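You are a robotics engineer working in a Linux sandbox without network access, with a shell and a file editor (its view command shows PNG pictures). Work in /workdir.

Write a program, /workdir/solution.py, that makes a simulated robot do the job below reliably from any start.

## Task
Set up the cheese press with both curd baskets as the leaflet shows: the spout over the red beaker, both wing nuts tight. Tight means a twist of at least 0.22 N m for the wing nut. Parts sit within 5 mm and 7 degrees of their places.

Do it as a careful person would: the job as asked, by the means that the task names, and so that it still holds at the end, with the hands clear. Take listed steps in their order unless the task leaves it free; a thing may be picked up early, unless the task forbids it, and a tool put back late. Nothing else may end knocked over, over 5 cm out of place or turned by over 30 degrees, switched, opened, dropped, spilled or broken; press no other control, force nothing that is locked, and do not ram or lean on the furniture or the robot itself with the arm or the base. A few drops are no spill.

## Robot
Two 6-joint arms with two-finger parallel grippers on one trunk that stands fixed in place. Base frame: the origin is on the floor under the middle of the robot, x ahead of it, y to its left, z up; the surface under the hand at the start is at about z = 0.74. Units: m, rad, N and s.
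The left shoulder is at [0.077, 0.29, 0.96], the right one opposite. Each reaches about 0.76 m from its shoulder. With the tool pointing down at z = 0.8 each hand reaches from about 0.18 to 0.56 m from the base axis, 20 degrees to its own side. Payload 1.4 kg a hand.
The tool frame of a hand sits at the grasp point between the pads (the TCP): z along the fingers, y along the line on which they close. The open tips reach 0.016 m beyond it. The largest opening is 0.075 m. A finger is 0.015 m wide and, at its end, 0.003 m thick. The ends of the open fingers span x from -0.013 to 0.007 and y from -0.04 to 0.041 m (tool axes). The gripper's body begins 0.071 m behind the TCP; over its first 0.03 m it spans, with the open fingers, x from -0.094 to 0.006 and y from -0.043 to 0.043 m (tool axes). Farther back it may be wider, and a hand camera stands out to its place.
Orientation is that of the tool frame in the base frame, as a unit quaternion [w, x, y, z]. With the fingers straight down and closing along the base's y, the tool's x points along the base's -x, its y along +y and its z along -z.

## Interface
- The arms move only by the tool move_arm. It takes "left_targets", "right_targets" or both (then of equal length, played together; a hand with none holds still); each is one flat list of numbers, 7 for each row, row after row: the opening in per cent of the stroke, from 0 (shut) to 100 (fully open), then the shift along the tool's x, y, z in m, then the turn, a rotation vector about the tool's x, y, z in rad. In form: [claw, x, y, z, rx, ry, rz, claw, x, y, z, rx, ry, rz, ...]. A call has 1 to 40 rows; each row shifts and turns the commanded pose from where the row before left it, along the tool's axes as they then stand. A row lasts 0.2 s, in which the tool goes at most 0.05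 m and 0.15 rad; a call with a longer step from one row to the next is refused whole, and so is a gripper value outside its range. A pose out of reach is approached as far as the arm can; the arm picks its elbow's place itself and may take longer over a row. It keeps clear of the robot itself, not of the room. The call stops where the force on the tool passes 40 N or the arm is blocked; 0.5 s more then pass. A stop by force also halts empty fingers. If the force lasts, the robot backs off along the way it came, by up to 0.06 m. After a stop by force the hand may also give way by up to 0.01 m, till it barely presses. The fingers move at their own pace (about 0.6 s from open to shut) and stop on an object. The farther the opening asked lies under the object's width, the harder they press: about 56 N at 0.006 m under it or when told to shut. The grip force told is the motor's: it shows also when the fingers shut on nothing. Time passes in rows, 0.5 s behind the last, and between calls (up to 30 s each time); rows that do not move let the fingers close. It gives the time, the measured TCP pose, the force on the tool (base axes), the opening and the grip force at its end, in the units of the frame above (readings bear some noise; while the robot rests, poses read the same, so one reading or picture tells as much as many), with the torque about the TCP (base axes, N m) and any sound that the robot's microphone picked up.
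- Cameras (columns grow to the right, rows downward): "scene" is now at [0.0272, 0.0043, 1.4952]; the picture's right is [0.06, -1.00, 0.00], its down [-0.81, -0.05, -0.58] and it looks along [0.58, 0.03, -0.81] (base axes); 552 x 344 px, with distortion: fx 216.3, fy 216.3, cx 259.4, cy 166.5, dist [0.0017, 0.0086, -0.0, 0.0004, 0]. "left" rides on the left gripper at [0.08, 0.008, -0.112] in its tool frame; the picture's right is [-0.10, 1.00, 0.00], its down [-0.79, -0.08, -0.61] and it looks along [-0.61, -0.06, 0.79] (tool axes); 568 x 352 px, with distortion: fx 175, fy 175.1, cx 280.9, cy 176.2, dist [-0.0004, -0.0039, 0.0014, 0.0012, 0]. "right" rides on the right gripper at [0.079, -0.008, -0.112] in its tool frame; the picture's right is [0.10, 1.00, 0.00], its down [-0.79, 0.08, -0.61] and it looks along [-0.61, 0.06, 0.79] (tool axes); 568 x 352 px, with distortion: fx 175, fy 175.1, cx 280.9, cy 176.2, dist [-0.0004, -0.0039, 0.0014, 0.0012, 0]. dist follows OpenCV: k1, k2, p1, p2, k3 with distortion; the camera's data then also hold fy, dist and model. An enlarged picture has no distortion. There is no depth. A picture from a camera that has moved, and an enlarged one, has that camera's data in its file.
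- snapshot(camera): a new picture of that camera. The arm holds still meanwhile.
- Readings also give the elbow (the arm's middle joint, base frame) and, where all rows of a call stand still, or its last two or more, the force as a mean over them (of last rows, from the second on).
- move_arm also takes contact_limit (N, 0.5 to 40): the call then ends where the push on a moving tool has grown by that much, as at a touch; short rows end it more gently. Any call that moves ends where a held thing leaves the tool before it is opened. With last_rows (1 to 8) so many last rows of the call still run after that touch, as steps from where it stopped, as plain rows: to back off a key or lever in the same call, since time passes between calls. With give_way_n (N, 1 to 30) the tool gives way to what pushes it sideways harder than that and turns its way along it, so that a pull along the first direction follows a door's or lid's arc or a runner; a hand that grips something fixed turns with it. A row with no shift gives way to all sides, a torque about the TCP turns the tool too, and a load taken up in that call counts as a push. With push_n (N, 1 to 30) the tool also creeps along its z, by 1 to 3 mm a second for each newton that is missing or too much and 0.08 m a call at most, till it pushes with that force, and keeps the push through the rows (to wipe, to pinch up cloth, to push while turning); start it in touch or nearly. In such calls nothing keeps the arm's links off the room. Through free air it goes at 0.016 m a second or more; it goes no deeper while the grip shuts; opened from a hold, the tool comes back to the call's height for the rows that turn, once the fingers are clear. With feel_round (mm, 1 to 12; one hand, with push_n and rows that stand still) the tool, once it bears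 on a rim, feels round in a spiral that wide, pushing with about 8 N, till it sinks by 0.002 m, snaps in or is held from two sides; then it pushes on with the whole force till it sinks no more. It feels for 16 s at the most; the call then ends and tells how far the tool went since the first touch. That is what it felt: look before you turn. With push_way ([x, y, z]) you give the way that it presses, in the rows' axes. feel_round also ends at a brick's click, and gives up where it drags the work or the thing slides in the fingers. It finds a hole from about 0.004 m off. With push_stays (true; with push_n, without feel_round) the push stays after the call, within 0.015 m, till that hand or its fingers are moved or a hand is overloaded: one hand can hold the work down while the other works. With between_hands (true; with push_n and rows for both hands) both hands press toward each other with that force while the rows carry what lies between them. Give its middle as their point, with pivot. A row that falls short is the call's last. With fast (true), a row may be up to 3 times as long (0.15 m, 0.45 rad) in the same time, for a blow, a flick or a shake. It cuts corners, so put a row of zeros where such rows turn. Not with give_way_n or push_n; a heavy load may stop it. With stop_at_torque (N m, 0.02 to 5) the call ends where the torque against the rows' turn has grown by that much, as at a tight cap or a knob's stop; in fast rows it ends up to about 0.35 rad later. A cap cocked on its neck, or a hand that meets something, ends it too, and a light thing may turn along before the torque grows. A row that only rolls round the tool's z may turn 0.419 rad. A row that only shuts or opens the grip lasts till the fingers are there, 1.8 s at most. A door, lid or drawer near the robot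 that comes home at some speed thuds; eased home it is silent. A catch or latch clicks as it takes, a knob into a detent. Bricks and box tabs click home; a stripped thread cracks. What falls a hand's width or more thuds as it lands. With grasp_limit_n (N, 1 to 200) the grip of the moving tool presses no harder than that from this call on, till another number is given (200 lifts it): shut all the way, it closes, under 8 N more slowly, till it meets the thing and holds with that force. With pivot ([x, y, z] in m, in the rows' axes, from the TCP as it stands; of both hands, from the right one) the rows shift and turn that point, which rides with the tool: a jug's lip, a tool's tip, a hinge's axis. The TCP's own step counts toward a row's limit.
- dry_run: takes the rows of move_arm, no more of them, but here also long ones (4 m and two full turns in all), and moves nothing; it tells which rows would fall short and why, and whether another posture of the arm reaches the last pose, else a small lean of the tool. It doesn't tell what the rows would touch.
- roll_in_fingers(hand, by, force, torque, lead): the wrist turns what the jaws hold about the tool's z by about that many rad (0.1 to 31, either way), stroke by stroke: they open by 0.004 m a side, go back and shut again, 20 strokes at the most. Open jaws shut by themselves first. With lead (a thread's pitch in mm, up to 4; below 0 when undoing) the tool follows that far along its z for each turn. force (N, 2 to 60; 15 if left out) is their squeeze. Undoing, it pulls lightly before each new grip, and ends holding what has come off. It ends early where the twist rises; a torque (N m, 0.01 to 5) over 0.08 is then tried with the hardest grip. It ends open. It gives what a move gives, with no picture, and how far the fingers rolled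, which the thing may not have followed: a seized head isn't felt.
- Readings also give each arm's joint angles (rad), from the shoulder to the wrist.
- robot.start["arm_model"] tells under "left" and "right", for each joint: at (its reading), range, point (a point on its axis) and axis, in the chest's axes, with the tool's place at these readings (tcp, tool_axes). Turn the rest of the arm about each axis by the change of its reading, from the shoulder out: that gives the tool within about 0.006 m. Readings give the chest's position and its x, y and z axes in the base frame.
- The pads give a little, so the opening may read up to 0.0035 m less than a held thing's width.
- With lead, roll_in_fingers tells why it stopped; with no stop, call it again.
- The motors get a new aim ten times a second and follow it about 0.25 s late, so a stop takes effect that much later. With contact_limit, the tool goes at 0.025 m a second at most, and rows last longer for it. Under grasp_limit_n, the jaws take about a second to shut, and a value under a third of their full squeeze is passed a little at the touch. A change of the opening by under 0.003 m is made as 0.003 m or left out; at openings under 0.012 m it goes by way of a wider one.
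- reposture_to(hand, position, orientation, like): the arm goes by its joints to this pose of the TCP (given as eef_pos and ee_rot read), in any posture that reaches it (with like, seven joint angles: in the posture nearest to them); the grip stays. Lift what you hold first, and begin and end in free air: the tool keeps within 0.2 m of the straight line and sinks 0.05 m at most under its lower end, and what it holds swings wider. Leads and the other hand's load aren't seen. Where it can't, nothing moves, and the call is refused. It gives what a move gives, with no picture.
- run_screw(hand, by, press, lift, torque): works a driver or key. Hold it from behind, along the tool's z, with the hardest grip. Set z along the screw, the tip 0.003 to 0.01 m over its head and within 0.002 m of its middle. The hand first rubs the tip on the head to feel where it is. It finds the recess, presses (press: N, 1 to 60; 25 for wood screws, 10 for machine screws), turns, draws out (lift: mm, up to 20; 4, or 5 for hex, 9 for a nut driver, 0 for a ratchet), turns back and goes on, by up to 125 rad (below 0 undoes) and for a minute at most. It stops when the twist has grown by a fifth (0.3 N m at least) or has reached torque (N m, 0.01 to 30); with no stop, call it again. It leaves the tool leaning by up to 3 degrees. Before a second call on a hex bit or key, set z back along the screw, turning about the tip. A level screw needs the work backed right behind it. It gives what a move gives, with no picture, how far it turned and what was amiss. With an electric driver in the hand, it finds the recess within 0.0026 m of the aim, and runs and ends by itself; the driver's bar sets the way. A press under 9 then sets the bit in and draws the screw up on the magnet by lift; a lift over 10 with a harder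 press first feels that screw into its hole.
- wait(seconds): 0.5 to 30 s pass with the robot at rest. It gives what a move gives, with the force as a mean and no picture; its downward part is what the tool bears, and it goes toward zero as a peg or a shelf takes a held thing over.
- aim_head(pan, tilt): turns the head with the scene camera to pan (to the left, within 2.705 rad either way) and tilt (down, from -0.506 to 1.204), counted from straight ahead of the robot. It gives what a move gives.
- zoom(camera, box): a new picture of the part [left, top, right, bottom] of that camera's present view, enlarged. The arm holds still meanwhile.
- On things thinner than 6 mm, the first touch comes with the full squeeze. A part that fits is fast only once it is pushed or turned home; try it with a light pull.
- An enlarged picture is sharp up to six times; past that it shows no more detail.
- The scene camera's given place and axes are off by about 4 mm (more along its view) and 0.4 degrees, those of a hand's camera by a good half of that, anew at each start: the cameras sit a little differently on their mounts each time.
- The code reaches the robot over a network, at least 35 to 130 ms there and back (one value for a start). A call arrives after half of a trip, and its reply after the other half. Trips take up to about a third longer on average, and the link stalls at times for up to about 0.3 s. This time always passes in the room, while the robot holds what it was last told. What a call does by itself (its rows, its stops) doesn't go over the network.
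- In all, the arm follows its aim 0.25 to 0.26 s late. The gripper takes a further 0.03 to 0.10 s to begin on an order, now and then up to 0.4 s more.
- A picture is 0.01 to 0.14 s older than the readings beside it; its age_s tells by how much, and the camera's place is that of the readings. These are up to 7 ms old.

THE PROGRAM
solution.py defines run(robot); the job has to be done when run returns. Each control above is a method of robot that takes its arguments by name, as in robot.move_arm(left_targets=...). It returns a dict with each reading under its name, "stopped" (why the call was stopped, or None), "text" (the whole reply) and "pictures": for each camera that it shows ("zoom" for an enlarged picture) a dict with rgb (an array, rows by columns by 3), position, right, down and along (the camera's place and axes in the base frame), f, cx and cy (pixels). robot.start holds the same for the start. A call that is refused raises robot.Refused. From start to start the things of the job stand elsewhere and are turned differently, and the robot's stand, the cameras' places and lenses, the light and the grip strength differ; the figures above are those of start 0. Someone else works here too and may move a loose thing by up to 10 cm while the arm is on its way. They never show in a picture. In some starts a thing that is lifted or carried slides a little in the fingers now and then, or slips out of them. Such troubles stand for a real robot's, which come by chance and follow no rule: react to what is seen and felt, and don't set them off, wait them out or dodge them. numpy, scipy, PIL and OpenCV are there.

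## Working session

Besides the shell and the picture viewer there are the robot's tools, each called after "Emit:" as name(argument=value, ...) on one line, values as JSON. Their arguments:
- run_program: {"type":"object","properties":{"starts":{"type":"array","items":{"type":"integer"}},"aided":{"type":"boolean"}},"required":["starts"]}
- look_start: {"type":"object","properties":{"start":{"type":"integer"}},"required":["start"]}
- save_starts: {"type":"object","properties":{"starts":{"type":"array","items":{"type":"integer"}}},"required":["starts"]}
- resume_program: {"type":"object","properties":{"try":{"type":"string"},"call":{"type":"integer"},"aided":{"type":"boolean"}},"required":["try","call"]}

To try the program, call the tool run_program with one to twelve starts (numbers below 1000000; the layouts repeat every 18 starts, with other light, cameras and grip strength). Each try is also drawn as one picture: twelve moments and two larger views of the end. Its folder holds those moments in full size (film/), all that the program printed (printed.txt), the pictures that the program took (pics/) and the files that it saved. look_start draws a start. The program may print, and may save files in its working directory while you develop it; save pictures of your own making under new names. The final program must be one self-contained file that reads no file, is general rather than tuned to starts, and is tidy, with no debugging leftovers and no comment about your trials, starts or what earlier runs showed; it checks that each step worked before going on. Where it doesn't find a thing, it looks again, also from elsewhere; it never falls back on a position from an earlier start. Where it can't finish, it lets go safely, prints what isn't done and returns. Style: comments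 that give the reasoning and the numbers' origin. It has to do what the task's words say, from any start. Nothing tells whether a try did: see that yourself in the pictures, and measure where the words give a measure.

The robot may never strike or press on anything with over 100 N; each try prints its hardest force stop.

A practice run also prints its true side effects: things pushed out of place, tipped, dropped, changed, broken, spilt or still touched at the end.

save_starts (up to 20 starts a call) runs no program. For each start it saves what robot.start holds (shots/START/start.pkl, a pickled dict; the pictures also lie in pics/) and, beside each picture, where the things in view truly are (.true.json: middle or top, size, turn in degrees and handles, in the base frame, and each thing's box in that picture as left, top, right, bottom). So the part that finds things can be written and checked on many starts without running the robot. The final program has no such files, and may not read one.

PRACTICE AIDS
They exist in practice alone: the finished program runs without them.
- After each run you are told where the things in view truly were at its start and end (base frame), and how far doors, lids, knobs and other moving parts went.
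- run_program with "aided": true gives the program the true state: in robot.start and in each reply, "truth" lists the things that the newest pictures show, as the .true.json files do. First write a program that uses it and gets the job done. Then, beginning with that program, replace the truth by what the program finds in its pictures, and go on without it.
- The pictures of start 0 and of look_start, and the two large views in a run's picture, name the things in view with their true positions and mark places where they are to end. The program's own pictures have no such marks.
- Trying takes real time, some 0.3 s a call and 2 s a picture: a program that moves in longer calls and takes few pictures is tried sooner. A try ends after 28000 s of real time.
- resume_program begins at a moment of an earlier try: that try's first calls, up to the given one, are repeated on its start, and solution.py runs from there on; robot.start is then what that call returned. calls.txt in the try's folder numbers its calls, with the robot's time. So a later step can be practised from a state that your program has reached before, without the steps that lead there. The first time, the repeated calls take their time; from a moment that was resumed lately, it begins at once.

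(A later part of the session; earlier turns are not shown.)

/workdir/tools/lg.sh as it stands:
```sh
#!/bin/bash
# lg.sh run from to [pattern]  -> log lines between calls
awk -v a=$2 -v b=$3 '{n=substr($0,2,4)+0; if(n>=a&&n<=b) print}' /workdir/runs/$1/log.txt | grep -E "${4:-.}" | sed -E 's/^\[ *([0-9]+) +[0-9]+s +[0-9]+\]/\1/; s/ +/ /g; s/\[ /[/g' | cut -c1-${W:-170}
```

Emit:
run_program(starts=[54,58,60,64,67,68,56,59,62,63,66,70], aided=true)

```text
start 54: the program ran to its end; ended at 1947 s after 1776 calls; force stops 0; side effects: none; picture: runs/041_start54/film.png
truly, at the start (base frame, m): press base middle [0.414, 0.154, 0.851], turned 92.0 degrees; whey beaker middle [0.192, 0.127, 0.756], turned -53.0 degrees; spouted tray middle [0.247, -0.07, 0.749], turned -87.0 degrees; drip plate middle [0.447, -0.055, 0.752], turned -87.0 degrees; curd basket middle [0.268, 0.376, 0.766], turned 147.0 degrees; wooden follower middle [0.269, 0.523, 0.756], turned 83.0 degrees; curd basket middle [0.433, 0.396, 0.766], turned 158.0 degrees; wooden follower middle [0.464, 0.53, 0.756], turned 156.0 degrees; press bar middle [0.336, -0.303, 0.749], turned 12.0 degrees; steel washer middle [0.341, -0.194, 0.757], turned -102.0 degrees; steel washer middle [0.387, -0.204, 0.757], turned -102.0 degrees; wing nut middle [0.536, -0.1, 0.748], turned 101.0 degrees; wing nut middle [0.232, -0.17, 0.756], turned 33.0 degrees; parts board middle [0.317, -0.188, 0.748], turned -102.0 degrees
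truly, at the end (base frame, m): press base middle [0.413, 0.155, 0.851], turned 92.0 degrees; whey beaker middle [0.472, 0.156, 0.779], turned -31.0 degrees; spouted tray middle [0.4, 0.155, 0.807], turned 100.0 degrees; drip plate middle [0.389, 0.155, 0.866], turned -80.0 degrees; curd basket middle [0.388, 0.155, 0.827], turned 175.0 degrees; wooden follower middle [0.389, 0.154, 0.845], turned 55.0 degrees; curd basket middle [0.389, 0.153, 0.891], turned 103.0 degrees; wooden follower middle [0.39, 0.151, 0.909], turned 108.0 degrees; press bar middle [0.389, 0.153, 0.934], turned 92.0 degrees; steel washer middle [0.386, 0.242, 0.944], turned -24.0 degrees; steel washer middle [0.392, 0.065, 0.944], turned -139.0 degrees; wing nut middle [0.386, 0.242, 0.956], turned -25.0 degrees; wing nut middle [0.393, 0.066, 0.956], turned 179.0 degrees
Trouble: the left arm was short of its aim.
Trouble: the left arm was short of its aim.
Trouble: the left arm was short of its aim.
Trouble: the right arm was short of its aim.
Trouble: the left arm was short of its aim.
Trouble: the basket is not where it was.
The press is set up.

start 58: the program ran to its end; ended at 879 s after 801 calls; force stops 0; side effects: none; picture: runs/041_start58/film.png
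truly, at the start (base frame, m): press base middle [0.481, 0.146, 0.851], turned -85.0 degrees; whey beaker middle [0.255, 0.089, 0.756], turned 176.0 degrees; spouted tray middle [0.32, -0.055, 0.749], turned -90.0 degrees; drip plate middle [0.559, -0.059, 0.752], turned 14.0 degrees; curd basket middle [0.267, 0.265, 0.766], turned -120.0 degrees; wooden follower middle [0.314, 0.55, 0.756], turned 14.0 degrees; curd basket middle [0.569, 0.356, 0.766], turned 31.0 degrees; wooden follower middle [0.433, 0.453, 0.756], turned 78.0 degrees; press bar middle [0.312, -0.309, 0.749], turned 54.0 degrees; steel washer middle [0.42, -0.168, 0.757], turned -90.0 degrees; steel washer middle [0.467, -0.168, 0.757], turned -90.0 degrees; wing nut middle [0.213, -0.028, 0.748], turned 90.0 degrees; wing nut middle [0.259, -0.152, 0.748], turned -60.0 degrees; parts board middle [0.395, -0.168, 0.748], turned -90.0 degrees
truly, at the end (base frame, m): press base middle [0.481, 0.146, 0.851], turned -85.0 degrees; whey beaker middle [0.423, 0.141, 0.779], turned -89.0 degrees; spouted tray middle [0.494, 0.146, 0.807], turned -85.0 degrees; drip plate middle [0.439, -0.104, 0.756], turned 26.0 degrees; curd basket middle [0.506, 0.149, 0.828], turned 95.0 degrees; wooden follower middle [0.506, 0.148, 0.846], turned -1.0 degrees; curd basket middle [0.569, 0.356, 0.766], turned 31.0 degrees; wooden follower middle [0.433, 0.453, 0.756], turned 78.0 degrees; press bar middle [0.312, -0.309, 0.749], turned 54.0 degrees; steel washer middle [0.417, -0.172, 0.757], turned -90.0 degrees; steel washer middle [0.465, -0.172, 0.757], turned -90.0 degrees; wing nut middle [0.213, -0.028, 0.748], turned 90.0 degrees; wing nut middle [0.259, -0.152, 0.748], turned -60.0 degrees
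Trouble: the left arm was stopped in row 6 (left hand): the held thing left the tool; the commanded pose is now the measured one.
Trouble: a drip plate is not found.
Trouble: a drip plate is not found.
Trouble: a drip plate is not found.
Trouble: a drip plate is not found.
Trouble: a drip plate is not found.
Given up: six tries have failed.
Not done: the drip plate is not in place; the basket is not in place; the follower is not in place; the bar is not in place; the washer is not in place; the washer is not in place; the wing nut is not in place; the wing nut is not in place; the wing nuts are not tight.

start 60: the program ran to its end; ended at 1108 s after 929 calls; force stops 0; side effects: none; picture: runs/041_start60/film.png
truly, at the start (base frame, m): press base middle [0.502, 0.062, 0.851], turned -96.0 degrees; whey beaker middle [0.349, 0.096, 0.756], turned -36.0 degrees; spouted tray middle [0.362, -0.14, 0.749], turned -96.0 degrees; drip plate middle [0.56, -0.153, 0.752], turned -62.0 degrees; curd basket middle [0.34, 0.27, 0.766], turned -74.0 degrees; wooden follower middle [0.43, 0.507, 0.756], turned -114.0 degrees; curd basket middle [0.5, 0.255, 0.766], turned -90.0 degrees; wooden follower middle [0.579, 0.402, 0.756], turned 132.0 degrees; press bar middle [0.394, -0.347, 0.749], turned 8.0 degrees; steel washer middle [0.47, -0.268, 0.757], turned -90.0 degrees; steel washer middle [0.517, -0.268, 0.757], turned -90.0 degrees; wing nut middle [0.553, -0.328, 0.748], turned 17.0 degrees; wing nut middle [0.273, 0.056, 0.748], turned -99.0 degrees; parts board middle [0.445, -0.268, 0.748], turned -90.0 degrees
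truly, at the end (base frame, m): press base middle [0.502, 0.062, 0.851], turned -96.0 degrees; whey beaker middle [0.444, 0.069, 0.779], turned -32.0 degrees; spouted tray middle [0.514, 0.061, 0.807], turned -97.0 degrees; drip plate middle [0.528, 0.06, 0.867], turned -60.0 degrees; curd basket middle [0.526, 0.06, 0.828], turned 142.0 degrees; wooden follower middle [0.528, 0.06, 0.846], turned -160.0 degrees; curd basket middle [0.526, 0.059, 0.892], turned -43.0 degrees; wooden follower middle [0.527, 0.058, 0.91], turned 97.0 degrees; press bar middle [0.394, -0.347, 0.749], turned 8.0 degrees; steel washer middle [0.47, -0.268, 0.757], turned -90.0 degrees; steel washer middle [0.517, -0.268, 0.757], turned -90.0 degrees; wing nut middle [0.553, -0.328, 0.748], turned 17.0 degrees; wing nut middle [0.273, 0.056, 0.748], turned -99.0 degrees
Trouble: a wing nut is not found.
Trouble: the left arm was stopped in row 5 (left hand): the held thing left the tool; the commanded pose is now the measured one.
Trouble: the basket is not where it was.
Trouble: neither arm can bring the bar to its place.
Trouble: neither arm can bring the bar to its place.
Trouble: neither arm can bring the bar to its place.
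Trouble: neither arm can bring the bar to its place.
Trouble: neither arm can bring the bar to its place.
ENOUGH too many troubles

start 64: the program ran to its end; ended at 1157 s after 1035 calls; force stops 0; side effects: none; picture: runs/041_start64/film.png
truly, at the start (base frame, m): press base middle [0.331, 0.072, 0.851], turned -88.0 degrees; whey beaker middle [0.506, 0.132, 0.756], turned -121.0 degrees; spouted tray middle [0.229, -0.134, 0.749], turned -105.0 degrees; drip plate middle [0.536, -0.047, 0.752], turned -83.0 degrees; curd basket middle [0.253, 0.281, 0.766], turned 4.0 degrees; wooden follower middle [0.288, 0.457, 0.756], turned -136.0 degrees; curd basket middle [0.47, 0.31, 0.766], turned 65.0 degrees; wooden follower middle [0.526, 0.464, 0.756], turned 173.0 degrees; press bar middle [0.404, -0.439, 0.749], turned 138.0 degrees; steel washer middle [0.452, -0.165, 0.757], turned -84.0 degrees; steel washer middle [0.498, -0.16, 0.757], turned -84.0 degrees; wing nut middle [0.18, 0.112, 0.748], turned 65.0 degrees; wing nut middle [0.431, -0.292, 0.748], turned 162.0 degrees; parts board middle [0.427, -0.167, 0.748], turned -84.0 degrees; leaflet middle [0.725, 0.171, 0.873], turned -86.0 degrees
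truly, at the end (base frame, m): press base middle [0.331, 0.071, 0.851], turned -89.0 degrees; whey beaker middle [0.272, 0.069, 0.779], turned -149.0 degrees; spouted tray middle [0.345, 0.072, 0.807], turned -89.0 degrees; drip plate middle [0.356, 0.072, 0.867], turned -83.0 degrees; curd basket middle [0.357, 0.073, 0.892], turned 157.0 degrees; wooden follower middle [0.356, 0.072, 0.846], turned 125.0 degrees; curd basket middle [0.355, 0.072, 0.828], turned -35.0 degrees; wooden follower middle [0.356, 0.073, 0.91], turned 114.0 degrees; press bar middle [0.355, 0.072, 0.935], turned -89.0 degrees; steel washer middle [0.357, -0.016, 0.944], turned -104.0 degrees; steel washer middle [0.353, 0.16, 0.945], turned -98.0 degrees; wing nut middle [0.18, 0.112, 0.748], turned 65.0 degrees; wing nut middle [0.357, -0.017, 0.957], turned -105.0 degrees
Trouble: the drip plate is not where it was.
Trouble: neither arm can bring the wing nut to its place.
Trouble: neither arm can bring the wing nut to its place.
Trouble: neither arm can bring the wing nut to its place.
Trouble: neither arm can bring the wing nut to its place.
Trouble: neither arm can bring the wing nut to its place.
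Trouble: neither arm can bring the wing nut to its place.
Given up: six tries have failed.
Not done: the wing nut is not in place; the wing nuts are not tight.

start 67: the program ran to its end; ended at 1653 s after 1464 calls; force stops 0; side effects: none; picture: runs/041_start67/film.png
truly, at the start (base frame, m): press base middle [0.535, 0.074, 0.851], turned 0.0 degrees; whey beaker middle [0.336, -0.101, 0.756], turned 20.0 degrees; spouted tray middle [0.455, -0.156, 0.749], turned 102.0 degrees; drip plate middle [0.682, -0.137, 0.752], turned 129.0 degrees; curd basket middle [0.412, 0.261, 0.766], turned 156.0 degrees; wooden follower middle [0.42, 0.398, 0.756], turned 160.0 degrees; curd basket middle [0.683, 0.291, 0.766], turned -97.0 degrees; wooden follower middle [0.664, 0.454, 0.756], turned 7.0 degrees; press bar middle [0.447, -0.475, 0.749], turned 176.0 degrees; steel washer middle [0.502, -0.269, 0.757], turned -91.0 degrees; steel washer middle [0.549, -0.27, 0.757], turned -91.0 degrees; wing nut middle [0.68, -0.313, 0.748], turned 103.0 degrees; wing nut middle [0.333, -0.276, 0.748], turned -112.0 degrees; parts board middle [0.477, -0.269, 0.748], turned -91.0 degrees
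truly, at the end (base frame, m): press base middle [0.5, 0.075, 0.851], turned -6.0 degrees; whey beaker middle [0.493, 0.016, 0.779], turned -16.0 degrees; spouted tray middle [0.5, 0.087, 0.807], turned -9.0 degrees; drip plate middle [0.503, 0.097, 0.867], turned 153.0 degrees; curd basket middle [0.503, 0.097, 0.828], turned 140.0 degrees; wooden follower middle [0.504, 0.097, 0.846], turned 73.0 degrees; curd basket middle [0.505, 0.095, 0.892], turned -129.0 degrees; wooden follower middle [0.505, 0.094, 0.91], turned -31.0 degrees; press bar middle [0.502, 0.099, 0.935], turned 174.0 degrees; steel washer middle [0.59, 0.09, 0.945], turned 13.0 degrees; steel washer middle [0.414, 0.107, 0.945], turned -103.0 degrees; wing nut middle [0.677, 0.034, 0.751], turned 118.0 degrees; wing nut middle [0.59, 0.09, 0.958], turned -169.0 degrees
Trouble: the wing nut is not where it was.
Trouble: the wing nut is not seen in the hand.
Trouble: neither arm can bring the wing nut to its place.
Trouble: neither arm can bring the wing nut to its place.
Trouble: neither arm can bring the wing nut to its place.
Trouble: neither arm can bring the wing nut to its place.
Trouble: neither arm can bring the wing nut to its place.
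Trouble: neither arm can bring the wing nut to its place.
Given up: six tries have failed.
Not done: the wing nut is not in place; the wing nuts are not tight.

start 68: the program ran to its end; ended at 2336 s after 2029 calls; force stops 0; side effects: none; picture: runs/041_start68/film.png
truly, at the start (base frame, m): press base middle [0.379, 0.195, 0.851], turned -90.0 degrees; whey beaker middle [0.233, 0.275, 0.756], turned -50.0 degrees; spouted tray middle [0.263, -0.004, 0.749], turned -92.0 degrees; drip plate middle [0.502, -0.013, 0.752], turned -98.0 degrees; curd basket middle [0.251, 0.436, 0.766], turned 164.0 degrees; wooden follower middle [0.257, 0.568, 0.756], turned -156.0 degrees; curd basket middle [0.482, 0.416, 0.766], turned 30.0 degrees; wooden follower middle [0.391, 0.59, 0.756], turned 10.0 degrees; press bar middle [0.477, -0.271, 0.749], turned 121.0 degrees; steel washer middle [0.309, -0.118, 0.757], turned -94.0 degrees; steel washer middle [0.356, -0.121, 0.757], turned -94.0 degrees; wing nut middle [0.201, -0.188, 0.748], turned -79.0 degrees; wing nut middle [0.231, 0.131, 0.748], turned -7.0 degrees; parts board middle [0.284, -0.116, 0.748], turned -94.0 degrees; leaflet middle [0.731, 0.192, 0.873], turned -98.0 degrees
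truly, at the end (base frame, m): press base middle [0.379, 0.195, 0.851], turned -90.0 degrees; whey beaker middle [0.32, 0.197, 0.779], turned 39.0 degrees; spouted tray middle [0.393, 0.196, 0.807], turned -90.0 degrees; drip plate middle [0.405, 0.196, 0.866], turned -81.0 degrees; curd basket middle [0.404, 0.196, 0.827], turned 177.0 degrees; wooden follower middle [0.405, 0.197, 0.845], turned 174.0 degrees; curd basket middle [0.404, 0.196, 0.891], turned -48.0 degrees; wooden follower middle [0.405, 0.195, 0.909], turned -30.0 degrees; press bar middle [0.403, 0.196, 0.934], turned 89.0 degrees; steel washer middle [0.403, 0.284, 0.944], turned -123.0 degrees; steel washer middle [0.401, 0.107, 0.943], turned -11.0 degrees; wing nut middle [0.402, 0.107, 0.956], turned -53.0 degrees; wing nut middle [0.403, 0.283, 0.957], turned 163.0 degrees
Trouble: the right arm was stopped in row 6 (right hand): the held thing left the tool; the commanded pose is now the measured one.
Trouble: a wing nut is not found.
Trouble: the right arm was stopped in row 29 (right hand): the held thing left the tool; the commanded pose is now the measured one.
The press is set up.

start 56: the program ran to its end; ended at 1319 s after 1162 calls; force stops 0; side effects: none; picture: runs/041_start56/film.png
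truly, at the start (base frame, m): press base middle [0.368, 0.137, 0.851], turned 178.0 degrees; whey beaker middle [0.335, 0.47, 0.756], turned 92.0 degrees; spouted tray middle [0.239, -0.052, 0.749], turned -98.0 degrees; drip plate middle [0.421, -0.04, 0.752], turned -86.0 degrees; curd basket middle [0.361, 0.315, 0.766], turned 88.0 degrees; wooden follower middle [0.247, 0.615, 0.756], turned -179.0 degrees; curd basket middle [0.464, 0.475, 0.766], turned -121.0 degrees; wooden follower middle [0.514, 0.318, 0.756], turned -112.0 degrees; press bar middle [0.424, -0.355, 0.749], turned 6.0 degrees; steel washer middle [0.373, -0.194, 0.757], turned -92.0 degrees; steel washer middle [0.42, -0.196, 0.757], turned -92.0 degrees; wing nut middle [0.187, 0.05, 0.748], turned 147.0 degrees; wing nut middle [0.591, -0.121, 0.748], turned -75.0 degrees; parts board middle [0.348, -0.193, 0.748], turned -92.0 degrees; leaflet middle [0.706, 0.181, 0.873], turned -93.0 degrees
truly, at the end (base frame, m): press base middle [0.368, 0.138, 0.851], turned 179.0 degrees; whey beaker middle [0.369, 0.196, 0.779], turned 51.0 degrees; spouted tray middle [0.367, 0.124, 0.807], turned 179.0 degrees; drip plate middle [0.367, 0.113, 0.867], turned -88.0 degrees; curd basket middle [0.367, 0.114, 0.828], turned 73.0 degrees; wooden follower middle [0.367, 0.114, 0.846], turned 61.0 degrees; curd basket middle [0.366, 0.114, 0.892], turned 180.0 degrees; wooden follower middle [0.365, 0.114, 0.91], turned -123.0 degrees; press bar middle [0.368, 0.114, 0.935], turned -1.0 degrees; steel washer middle [0.455, 0.111, 0.945], turned -42.0 degrees; steel washer middle [0.279, 0.116, 0.945], turned -89.0 degrees; wing nut middle [0.188, -0.079, 0.747], turned -146.0 degrees; wing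 nut middle [0.456, 0.112, 0.958], turned -175.0 degrees
Trouble: the right arm was stopped in row 6 (right hand): the held thing left the tool; the commanded pose is now the measured one.
Trouble: the right arm was short of its aim.
Trouble: the right arm was short of its aim.
Trouble: the right arm was short of its aim.
Trouble: the right arm was short of its aim.
Trouble: the left arm was stopped in row 7 (left hand): the held thing left the tool; the commanded pose is now the measured one.
Given up: six tries have failed.
Not done: the wing nut is not in place; the wing nuts are not tight.

start 59: the program ran to its end; ended at 915 s after 825 calls; force stops 0; side effects: none; picture: runs/041_start59/film.png
truly, at the start (base frame, m): press base middle [0.444, 0.059, 0.851], turned 89.0 degrees; whey beaker middle [0.593, 0.113, 0.756], turned -152.0 degrees; spouted tray middle [0.404, -0.16, 0.749], turned -86.0 degrees; drip plate middle [0.638, -0.062, 0.752], turned -112.0 degrees; curd basket middle [0.41, 0.289, 0.766], turned -93.0 degrees; wooden follower middle [0.43, 0.435, 0.756], turned 109.0 degrees; curd basket middle [0.566, 0.293, 0.766], turned -111.0 degrees; wooden follower middle [0.673, 0.436, 0.756], turned 65.0 degrees; press bar middle [0.485, -0.335, 0.749], turned 3.0 degrees; steel washer middle [0.484, -0.269, 0.757], turned -90.0 degrees; steel washer middle [0.531, -0.269, 0.757], turned -90.0 degrees; wing nut middle [0.574, -0.205, 0.748], turned -151.0 degrees; wing nut middle [0.624, -0.271, 0.748], turned -153.0 degrees; parts board middle [0.459, -0.269, 0.748], turned -90.0 degrees
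truly, at the end (base frame, m): press base middle [0.444, 0.059, 0.851], turned 89.0 degrees; spouted tray middle [0.431, 0.058, 0.807], turned 89.0 degrees; drip plate middle [0.41, 0.05, 0.87], turned -105.0 degrees; curd basket middle [0.419, 0.059, 0.828], turned -151.0 degrees; wooden follower middle [0.419, 0.058, 0.846], turned 68.0 degrees; curd basket middle [0.566, 0.293, 0.766], turned -111.0 degrees; wooden follower middle [0.673, 0.436, 0.756], turned 65.0 degrees; press bar middle [0.485, -0.335, 0.749], turned 3.0 degrees; steel washer middle [0.484, -0.269, 0.757], turned -90.0 degrees; steel washer middle [0.531, -0.269, 0.757], turned -90.0 degrees; wing nut middle [0.574, -0.205, 0.748], turned -151.0 degrees; wing nut middle [0.624, -0.271, 0.748], turned -153.0 degrees
Trouble: the drip plate is not seen in the hand.
Trouble: a drip plate is not found.
Trouble: a drip plate is not found.
Trouble: a drip plate is not found.
Trouble: a drip plate is not found.
Trouble: a drip plate is not found.
Given up: six tries have failed.
Not done: the drip plate is not in place; the basket is not in place; the follower is not in place; the bar is not in place; the washer is not in place; the washer is not in place; the wing nut is not in place; the wing nut is not in place; the wing nuts are not tight.

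start 62: the program ran to its end; ended at 1298 s after 1124 calls; force stops 0; side effects: none; picture: runs/041_start62/film.png
truly, at the start (base frame, m): press base middle [0.446, 0.204, 0.851], turned -79.0 degrees; whey beaker middle [0.279, 0.246, 0.756], turned 130.0 degrees; spouted tray middle [0.407, 0.002, 0.749], turned -85.0 degrees; drip plate middle [0.334, -0.265, 0.752], turned -83.0 degrees; curd basket middle [0.336, 0.471, 0.766], turned 155.0 degrees; wooden follower middle [0.32, 0.655, 0.756], turned -40.0 degrees; curd basket middle [0.52, 0.421, 0.766], turned 3.0 degrees; wooden follower middle [0.617, 0.556, 0.756], turned -119.0 degrees; press bar middle [0.506, -0.235, 0.749], turned -103.0 degrees; steel washer middle [0.336, -0.113, 0.757], turned -96.0 degrees; steel washer middle [0.383, -0.117, 0.757], turned -96.0 degrees; wing nut middle [0.274, -0.116, 0.756], turned -51.0 degrees; wing nut middle [0.283, 0.035, 0.748], turned -9.0 degrees; parts board middle [0.311, -0.11, 0.748], turned -96.0 degrees
truly, at the end (base frame, m): press base middle [0.446, 0.204, 0.851], turned -79.0 degrees; whey beaker middle [0.389, 0.193, 0.779], turned -140.0 degrees; spouted tray middle [0.461, 0.207, 0.807], turned -79.0 degrees; drip plate middle [0.474, 0.207, 0.867], turned -31.0 degrees; curd basket middle [0.471, 0.208, 0.828], turned 67.0 degrees; wooden follower middle [0.473, 0.207, 0.846], turned -100.0 degrees; curd basket middle [0.471, 0.208, 0.892], turned -29.0 degrees; wooden follower middle [0.47, 0.208, 0.91], turned -149.0 degrees; press bar middle [0.47, 0.209, 0.935], turned 101.0 degrees; steel washer middle [0.454, 0.295, 0.945], turned -43.0 degrees; steel washer middle [0.486, 0.122, 0.945], turned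 -56.0 degrees; wing nut middle [0.486, 0.122, 0.957], turned 9.0 degrees; wing nut middle [0.561, 0.075, 0.747], turned 68.0 degrees
Trouble: the wing nut is not seen in the hand.
Trouble: a wing nut is not found.
Trouble: neither arm can bring the wing nut to its place.
Trouble: neither arm can bring the wing nut to its place.
Trouble: neither arm can bring the wing nut to its place.
Trouble: neither arm can bring the wing nut to its place.
Trouble: neither arm can bring the wing nut to its place.
Trouble: neither arm can bring the wing nut to its place.
Given up: six tries have failed.
Not done: the wing nut is not in place; the wing nuts are not tight.

start 63: the program ran to its end; ended at 1672 s after 1584 calls; force stops 0; side effects: none; picture: runs/041_start63/film.png
truly, at the start (base frame, m): press base middle [0.38, 0.067, 0.851], turned -10.0 degrees; whey beaker middle [0.317, 0.27, 0.756], turned 166.0 degrees; spouted tray middle [0.233, -0.132, 0.749], turned -97.0 degrees; drip plate middle [0.456, -0.124, 0.752], turned -81.0 degrees; curd basket middle [0.21, 0.293, 0.766], turned -175.0 degrees; wooden follower middle [0.278, 0.448, 0.756], turned 136.0 degrees; curd basket middle [0.455, 0.264, 0.766], turned 109.0 degrees; wooden follower middle [0.526, 0.427, 0.756], turned -2.0 degrees; press bar middle [0.339, -0.338, 0.749], turned -173.0 degrees; steel washer middle [0.356, -0.24, 0.757], turned -88.0 degrees; steel washer middle [0.403, -0.238, 0.757], turned -88.0 degrees; wing nut middle [0.239, -0.408, 0.748], turned 170.0 degrees; wing nut middle [0.547, -0.229, 0.748], turned 145.0 degrees; parts board middle [0.331, -0.24, 0.748], turned -88.0 degrees
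truly, at the end (base frame, m): press base middle [0.379, 0.067, 0.851], turned -10.0 degrees; whey beaker middle [0.369, 0.01, 0.779], turned 56.0 degrees; spouted tray middle [0.381, 0.081, 0.806], turned -10.0 degrees; drip plate middle [0.383, 0.092, 0.867], turned -83.0 degrees; curd basket middle [0.385, 0.089, 0.891], turned -94.0 degrees; wooden follower middle [0.384, 0.091, 0.845], turned -14.0 degrees; curd basket middle [0.384, 0.09, 0.827], turned 94.0 degrees; wooden follower middle [0.386, 0.09, 0.909], turned -43.0 degrees; press bar middle [0.384, 0.09, 0.934], turned -10.0 degrees; steel washer middle [0.47, 0.074, 0.944], turned -64.0 degrees; steel washer middle [0.297, 0.106, 0.944], turned -98.0 degrees; wing nut middle [0.47, 0.076, 0.957], turned 137.0 degrees; wing nut middle [0.297, 0.106, 0.956], turned 137.0 degrees
The press is set up.

start 66: the program ran to its end; ended at 1725 s after 1657 calls; force stops 0; side effects: none; picture: runs/041_start66/film.png
truly, at the start (base frame, m): press base middle [0.469, 0.103, 0.851], turned -9.0 degrees; whey beaker middle [0.266, 0.124, 0.756], turned 55.0 degrees; spouted tray middle [0.323, -0.116, 0.749], turned -92.0 degrees; drip plate middle [0.541, -0.119, 0.752], turned -90.0 degrees; curd basket middle [0.355, 0.326, 0.766], turned 96.0 degrees; wooden follower middle [0.291, 0.499, 0.756], turned -62.0 degrees; curd basket middle [0.483, 0.357, 0.766], turned -107.0 degrees; wooden follower middle [0.46, 0.566, 0.756], turned 50.0 degrees; press bar middle [0.425, -0.275, 0.749], turned -1.0 degrees; steel washer middle [0.42, -0.218, 0.757], turned -90.0 degrees; steel washer middle [0.467, -0.218, 0.757], turned -90.0 degrees; wing nut middle [0.481, -0.404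, 0.748], turned -131.0 degrees; wing nut middle [0.288, -0.351, 0.748], turned 44.0 degrees; parts board middle [0.395, -0.218, 0.748], turned -90.0 degrees
truly, at the end (base frame, m): press base middle [0.47, 0.104, 0.851], turned -9.0 degrees; whey beaker middle [0.459, 0.046, 0.779], turned 36.0 degrees; spouted tray middle [0.471, 0.119, 0.807], turned -13.0 degrees; drip plate middle [0.474, 0.127, 0.866], turned -89.0 degrees; curd basket middle [0.474, 0.126, 0.827], turned 114.0 degrees; wooden follower middle [0.474, 0.126, 0.845], turned -121.0 degrees; curd basket middle [0.474, 0.126, 0.891], turned -133.0 degrees; wooden follower middle [0.474, 0.125, 0.909], turned 0.0 degrees; press bar middle [0.474, 0.127, 0.934], turned -9.0 degrees; steel washer middle [0.56, 0.113, 0.944], turned -42.0 degrees; steel washer middle [0.387, 0.141, 0.943], turned -108.0 degrees; wing nut middle [0.386, 0.142, 0.956], turned -128.0 degrees; wing nut middle [0.56, 0.114, 0.956], turned 133.0 degrees
The press is set up.

start 70: the program ran to its end; ended at 1626 s after 1490 calls; force stops 0; side effects: none; picture: runs/041_start70/film.png
truly, at the start (base frame, m): press base middle [0.495, 0.032, 0.851], turned 4.0 degrees; whey beaker middle [0.286, 0.049, 0.756], turned -23.0 degrees; spouted tray middle [0.303, -0.157, 0.749], turned -84.0 degrees; drip plate middle [0.459, -0.155, 0.752], turned -177.0 degrees; curd basket middle [0.304, 0.227, 0.766], turned -7.0 degrees; wooden follower middle [0.359, 0.384, 0.756], turned -135.0 degrees; curd basket middle [0.426, 0.245, 0.766], turned -92.0 degrees; wooden follower middle [0.565, 0.255, 0.756], turned 6.0 degrees; press bar middle [0.382, -0.427, 0.749], turned 23.0 degrees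; steel washer middle [0.425, -0.289, 0.757], turned -71.0 degrees; steel washer middle [0.469, -0.273, 0.757], turned -71.0 degrees; wing nut middle [0.609, -0.236, 0.748], turned 96.0 degrees; wing nut middle [0.259, -0.319, 0.748], turned 27.0 degrees; parts board middle [0.401, -0.297, 0.748], turned -71.0 degrees
truly, at the end (base frame, m): press base middle [0.461, 0.037, 0.851], turned -3.0 degrees; whey beaker middle [0.457, -0.023, 0.779], turned -18.0 degrees; spouted tray middle [0.461, 0.05, 0.806], turned -4.0 degrees; drip plate middle [0.461, 0.059, 0.867], turned -136.0 degrees; curd basket middle [0.463, 0.059, 0.891], turned -84.0 degrees; wooden follower middle [0.461, 0.058, 0.845], turned -110.0 degrees; curd basket middle [0.462, 0.059, 0.827], turned -72.0 degrees; wooden follower middle [0.463, 0.06, 0.909], turned -28.0 degrees; press bar middle [0.462, 0.061, 0.934], turned -4.0 degrees; steel washer middle [0.55, 0.054, 0.944], turned 14.0 degrees; steel washer middle [0.374, 0.065, 0.944], turned 25.0 degrees; wing nut middle [0.374, 0.066, 0.956], turned 81.0 degrees; wing nut middle [0.55, 0.055, 0.957], turned -179.0 degrees
Trouble: the basket is not where it was.
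The press is set up.
```

```bash
cd /workdir
grep -h "END cpu" runs/041_*/log.txt | tr '\n' ';'; echo; for s in 54 56; do echo "== $s"; W=260 tools/lg.sh 041_start$s 0 9999 'TROUBLE|STOPPED|>> move|SOUND' | sed 's/hand out of reach, approached as far as the arm can//; s/@ send:[0-9]* < send:[0-9]* </@/'; done
```

```text
[1776  1947s 3667] END cpu 253 MB 333;[1162  1320s 2099] END cpu 181 MB 308;[ 801   878s 1287] END cpu 152 MB 334;[ 825   915s 1391] END cpu 162 MB 291;[ 929  1048s 1824] END cpu 401 MB 442;[1124  1224s 2284] END cpu 270 MB 384;[1584  1672s 3592] END cpu 121 MB 310;[1035  1101s 1951] END cpu 186 MB 391;[1657  1725s 3498] END cpu 124 MB 309;[1464  1592s 2724] END cpu 263 MB 332;[2029  2336s 4964] END cpu 279 MB 323;[1490  1625s 3266] END cpu 167 MB 312;
== 54
223 >> move beaker [0.187 0.124 0.74 ] left pinch 0 cost 2.3 lean -11 to press [0.471 0.153 0.761]
237 STOPPED ["left : row 1 (row 1: the arm would meet the robot's body; short by 0.004 m and 0.0 rad)"]
238 !! TROUBLE the left arm was short of its aim @ steer:287 < lower:314 < pick_up:232 < move:213
273 >> move beaker [0.189 0.125 0.74 ] left pinch 0 cost 2.4 lean -10 to press [0.471 0.153 0.76 ]
283 STOPPED ["left : row 1 (row 1: the arm would meet the robot's body; short by 0.004 m and 0.0 rad)"]
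284 !! TROUBLE the left arm was short of its aim @ steer:287 < lower:314 < pick_up:232 < move:213
334 >> move beaker [0.188 0.124 0.74 ] left pinch 0 cost 3.5 lean -10 to press [0.471 0.153 0.76 ]
342 STOPPED ["left : row 1 (row 1: the arm would meet the robot's body; short by 0.003 m and 0.0 rad)"]
343 !! TROUBLE the left arm was short of its aim @ follow:254 < sweep:265 < glide:272 < settle:291 < pick_up:230 < move:213
385 >> move beaker [0.186 0.121 0.74 ] right pinch 1 cost 5.5 lean 45 to press [0.471 0.153 0.76 ]
387 STOPPED ["right : row 39 (row 39: the arm would meet the robot's body; short by 0.006 m and 0.0 rad)"]
388 !! TROUBLE the right arm was short of its aim @ follow:254 < travel:235 < pick_up:224 < move:213
440 >> move beaker [0.188 0.124 0.74 ] left pinch 0 cost 5.4 lean -10 to press [0.471 0.153 0.76 ]
447 STOPPED ["left : row 1 (row 1: the arm would meet the robot's body; short by 0.003 m and 0.0 rad)"]
448 !! TROUBLE the left arm was short of its aim @ follow:254 < sweep:265 < glide:272 < settle:291 < pick_up:230 < move:213
483 >> move beaker [0.186 0.127 0.74 ] left pinch 0 cost 5.5 lean -21 to press [0.471 0.153 0.76 ]
527 >> move tray [0.255 -0.074 0.74 ] left pinch 0 cost 1.0 lean 20 to press [0.389 0.149 0.797]
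573 >> move basket [0.43 0.391 0.74 ] left pinch 0 cost 0.4 lean -0 to press [0.389 0.149 0.801]
576 !! TROUBLE the basket is not where it was @ pick_up:229 < move:213
603 >> move basket [0.266 0.372 0.74 ] left pinch 0 cost 1.2 lean 10 to press [0.389 0.149 0.801]
647 >> move follower [0.266 0.518 0.74 ] left pinch 0 cost 0.6 lean 9 to press [0.389 0.15 0.829]
708 >> move drip plate [0.444 -0.059 0.739] left pinch 0 cost 0.5 lean 0 to press [0.389 0.15 0.853]
755 >> move basket [0.489 0.325 0.74 ] left pinch 0 cost 0.5 lean 10 to press [0.389 0.149 0.864]
795 >> move follower [0.461 0.525 0.74 ] left pinch 0 cost 0.7 lean 9 to press [0.39 0.149 0.893]
841 >> move bar [0.334 -0.308 0.74 ] right pinch 1 cost 3.0 lean 50 to press [0.39 0.149 0.925]
944 >> move washer [0.385 -0.207 0.756] right pinch 0 cost 2.1 lean 30 to press [0.394 0.062 0.943]
999 >> move washer [0.339 -0.198 0.756] left pinch 0 cost 2.3 lean 30 to press [0.386 0.237 0.943]
1043 >> move wing nut [0.224 -0.165 0.756] right pinch 0 cost 4.2 lean 36 to press [0.395 0.061 0.95 ]
1319 >> move wing nut [0.521 -0.106 0.748] right pinch 0 cost 4.3 lean 15 to press [0.387 0.237 0.95 ]
1768 STOPPED ["left : row 1 (row 1: the arm can't take that pose from this posture; short by 0.0 m and 0.087 rad)"]
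== 56
140 >> move beaker [0.336 0.466 0.74 ] left pinch 0 cost 0.5 lean -0 to press [0.37 0.193 0.761]
186 >> move tray [0.248 -0.058 0.74 ] right pinch 0 cost 0.9 lean 20 to press [0.367 0.11 0.798]
243 >> move basket [0.361 0.312 0.74 ] left pinch 0 cost 0.4 lean -0 to press [0.367 0.11 0.802]
293 >> move follower [0.247 0.611 0.74 ] left pinch 0 cost 0.7 lean 10 to press [0.367 0.11 0.83 ]
335 >> move drip plate [0.421 -0.044 0.74 ] right pinch 0 cost 0.6 lean 0 to press [0.366 0.11 0.855]
386 >> move basket [0.463 0.472 0.74 ] left pinch 0 cost 0.5 lean 10 to press [0.367 0.11 0.866]
437 >> move follower [0.513 0.314 0.74 ] left pinch 0 cost 0.8 lean 20 to press [0.366 0.11 0.894]
487 >> move bar [0.424 -0.359 0.74 ] right pinch 0 cost 2.2 lean 45 to press [0.368 0.11 0.926]
553 >> move washer [0.372 -0.198 0.756] left pinch 0 cost 2.6 lean 35 to press [0.456 0.108 0.943]
604 >> move washer [0.419 -0.2 0.756] right pinch 0 cost 2.1 lean 20 to press [0.28 0.112 0.944]
652 >> move wing nut [0.601 -0.122 0.748] right pinch 0 cost 2.9 lean 40 to press [0.455 0.107 0.951]
897 >> move wing nut [0.175 0.036 0.749] left pinch 1 cost 4.6 lean -20 to chassis [0.356 -0.013 0.748]
931 >> move wing nut [0.354 -0.013 0.749] right pinch 0 cost 2.1 lean -34 to press [0.28 0.114 0.954]
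951 STOPPED stopped in row 6 (right hand): the held thing left the tool; the commanded pose is now the measured one
951 SOUND heard: thud
951 !! TROUBLE the right arm was stopped in row 6 (right hand): the held thing left the tool; the commanded pose is now the measured one @ follow:254 < travel:235 < set_down:267 < move:214
973 >> move wing nut [0.188 -0.064 0.749] right pinch 1 cost 5.2 lean -35 to chassis [0.425 -0.312 0.748]
974 STOPPED ["right : row 8 (row 8: the arm would meet the robot's body; short by 0.004 m and 0.017 rad)"]
975 !! TROUBLE the right arm was short of its aim @ follow:254 < travel:235 < pick_up:224 < move:213
999 >> move wing nut [0.191 -0.065 0.749] right pinch 1 cost 5.4 lean -30 to chassis [0.403 -0.284 0.748]
1004 STOPPED ["right : row 3 (row 3: the arm would meet the robot's body; short by 0.007 m and 0.0 rad)"]
1005 !! TROUBLE the right arm was short of its aim @ follow:254 < sweep:265 < glide:272 < settle:291 < pick_up:227 < move:213
1044 >> move wing nut [0.191 -0.064 0.748] right pinch 1 cost 5.3 lean -35 to chassis [0.42 -0.301 0.748]
1054 STOPPED ["right : row 3 (row 3: the arm would meet the robot's body; short by 0.006 m and 0.0 rad)"]
1055 !! TROUBLE the right arm was short of its aim @ follow:254 < sweep:265 < glide:272 < settle:291 < pick_up:227 < move:213
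1081 >> move wing nut [0.192 -0.065 0.749] right pinch 1 cost 7.3 lean -30 to chassis [0.255 -0.088 0.748]
1086 STOPPED ["right : row 3 (row 3: the arm would meet the robot's body; short by 0.007 m and 0.0 rad)"]
1087 !! TROUBLE the right arm was short of its aim @ follow:254 < sweep:265 < glide:272 < settle:291 < pick_up:227 < move:213
1136 >> move wing nut [0.191 -0.063 0.749] left pinch 2 cost 9.6 lean -30 to chassis [0.29 0.374 0.748]
1159 STOPPED stopped in row 7 (left hand): the held thing left the tool; the commanded pose is now the measured one
1159 SOUND heard: thud
1159 !! TROUBLE the left arm was stopped in row 7 (left hand): the held thing left the tool; the commanded pose is now the measured one @ follow:254 < travel:235 < set_down:267 < move:214
```

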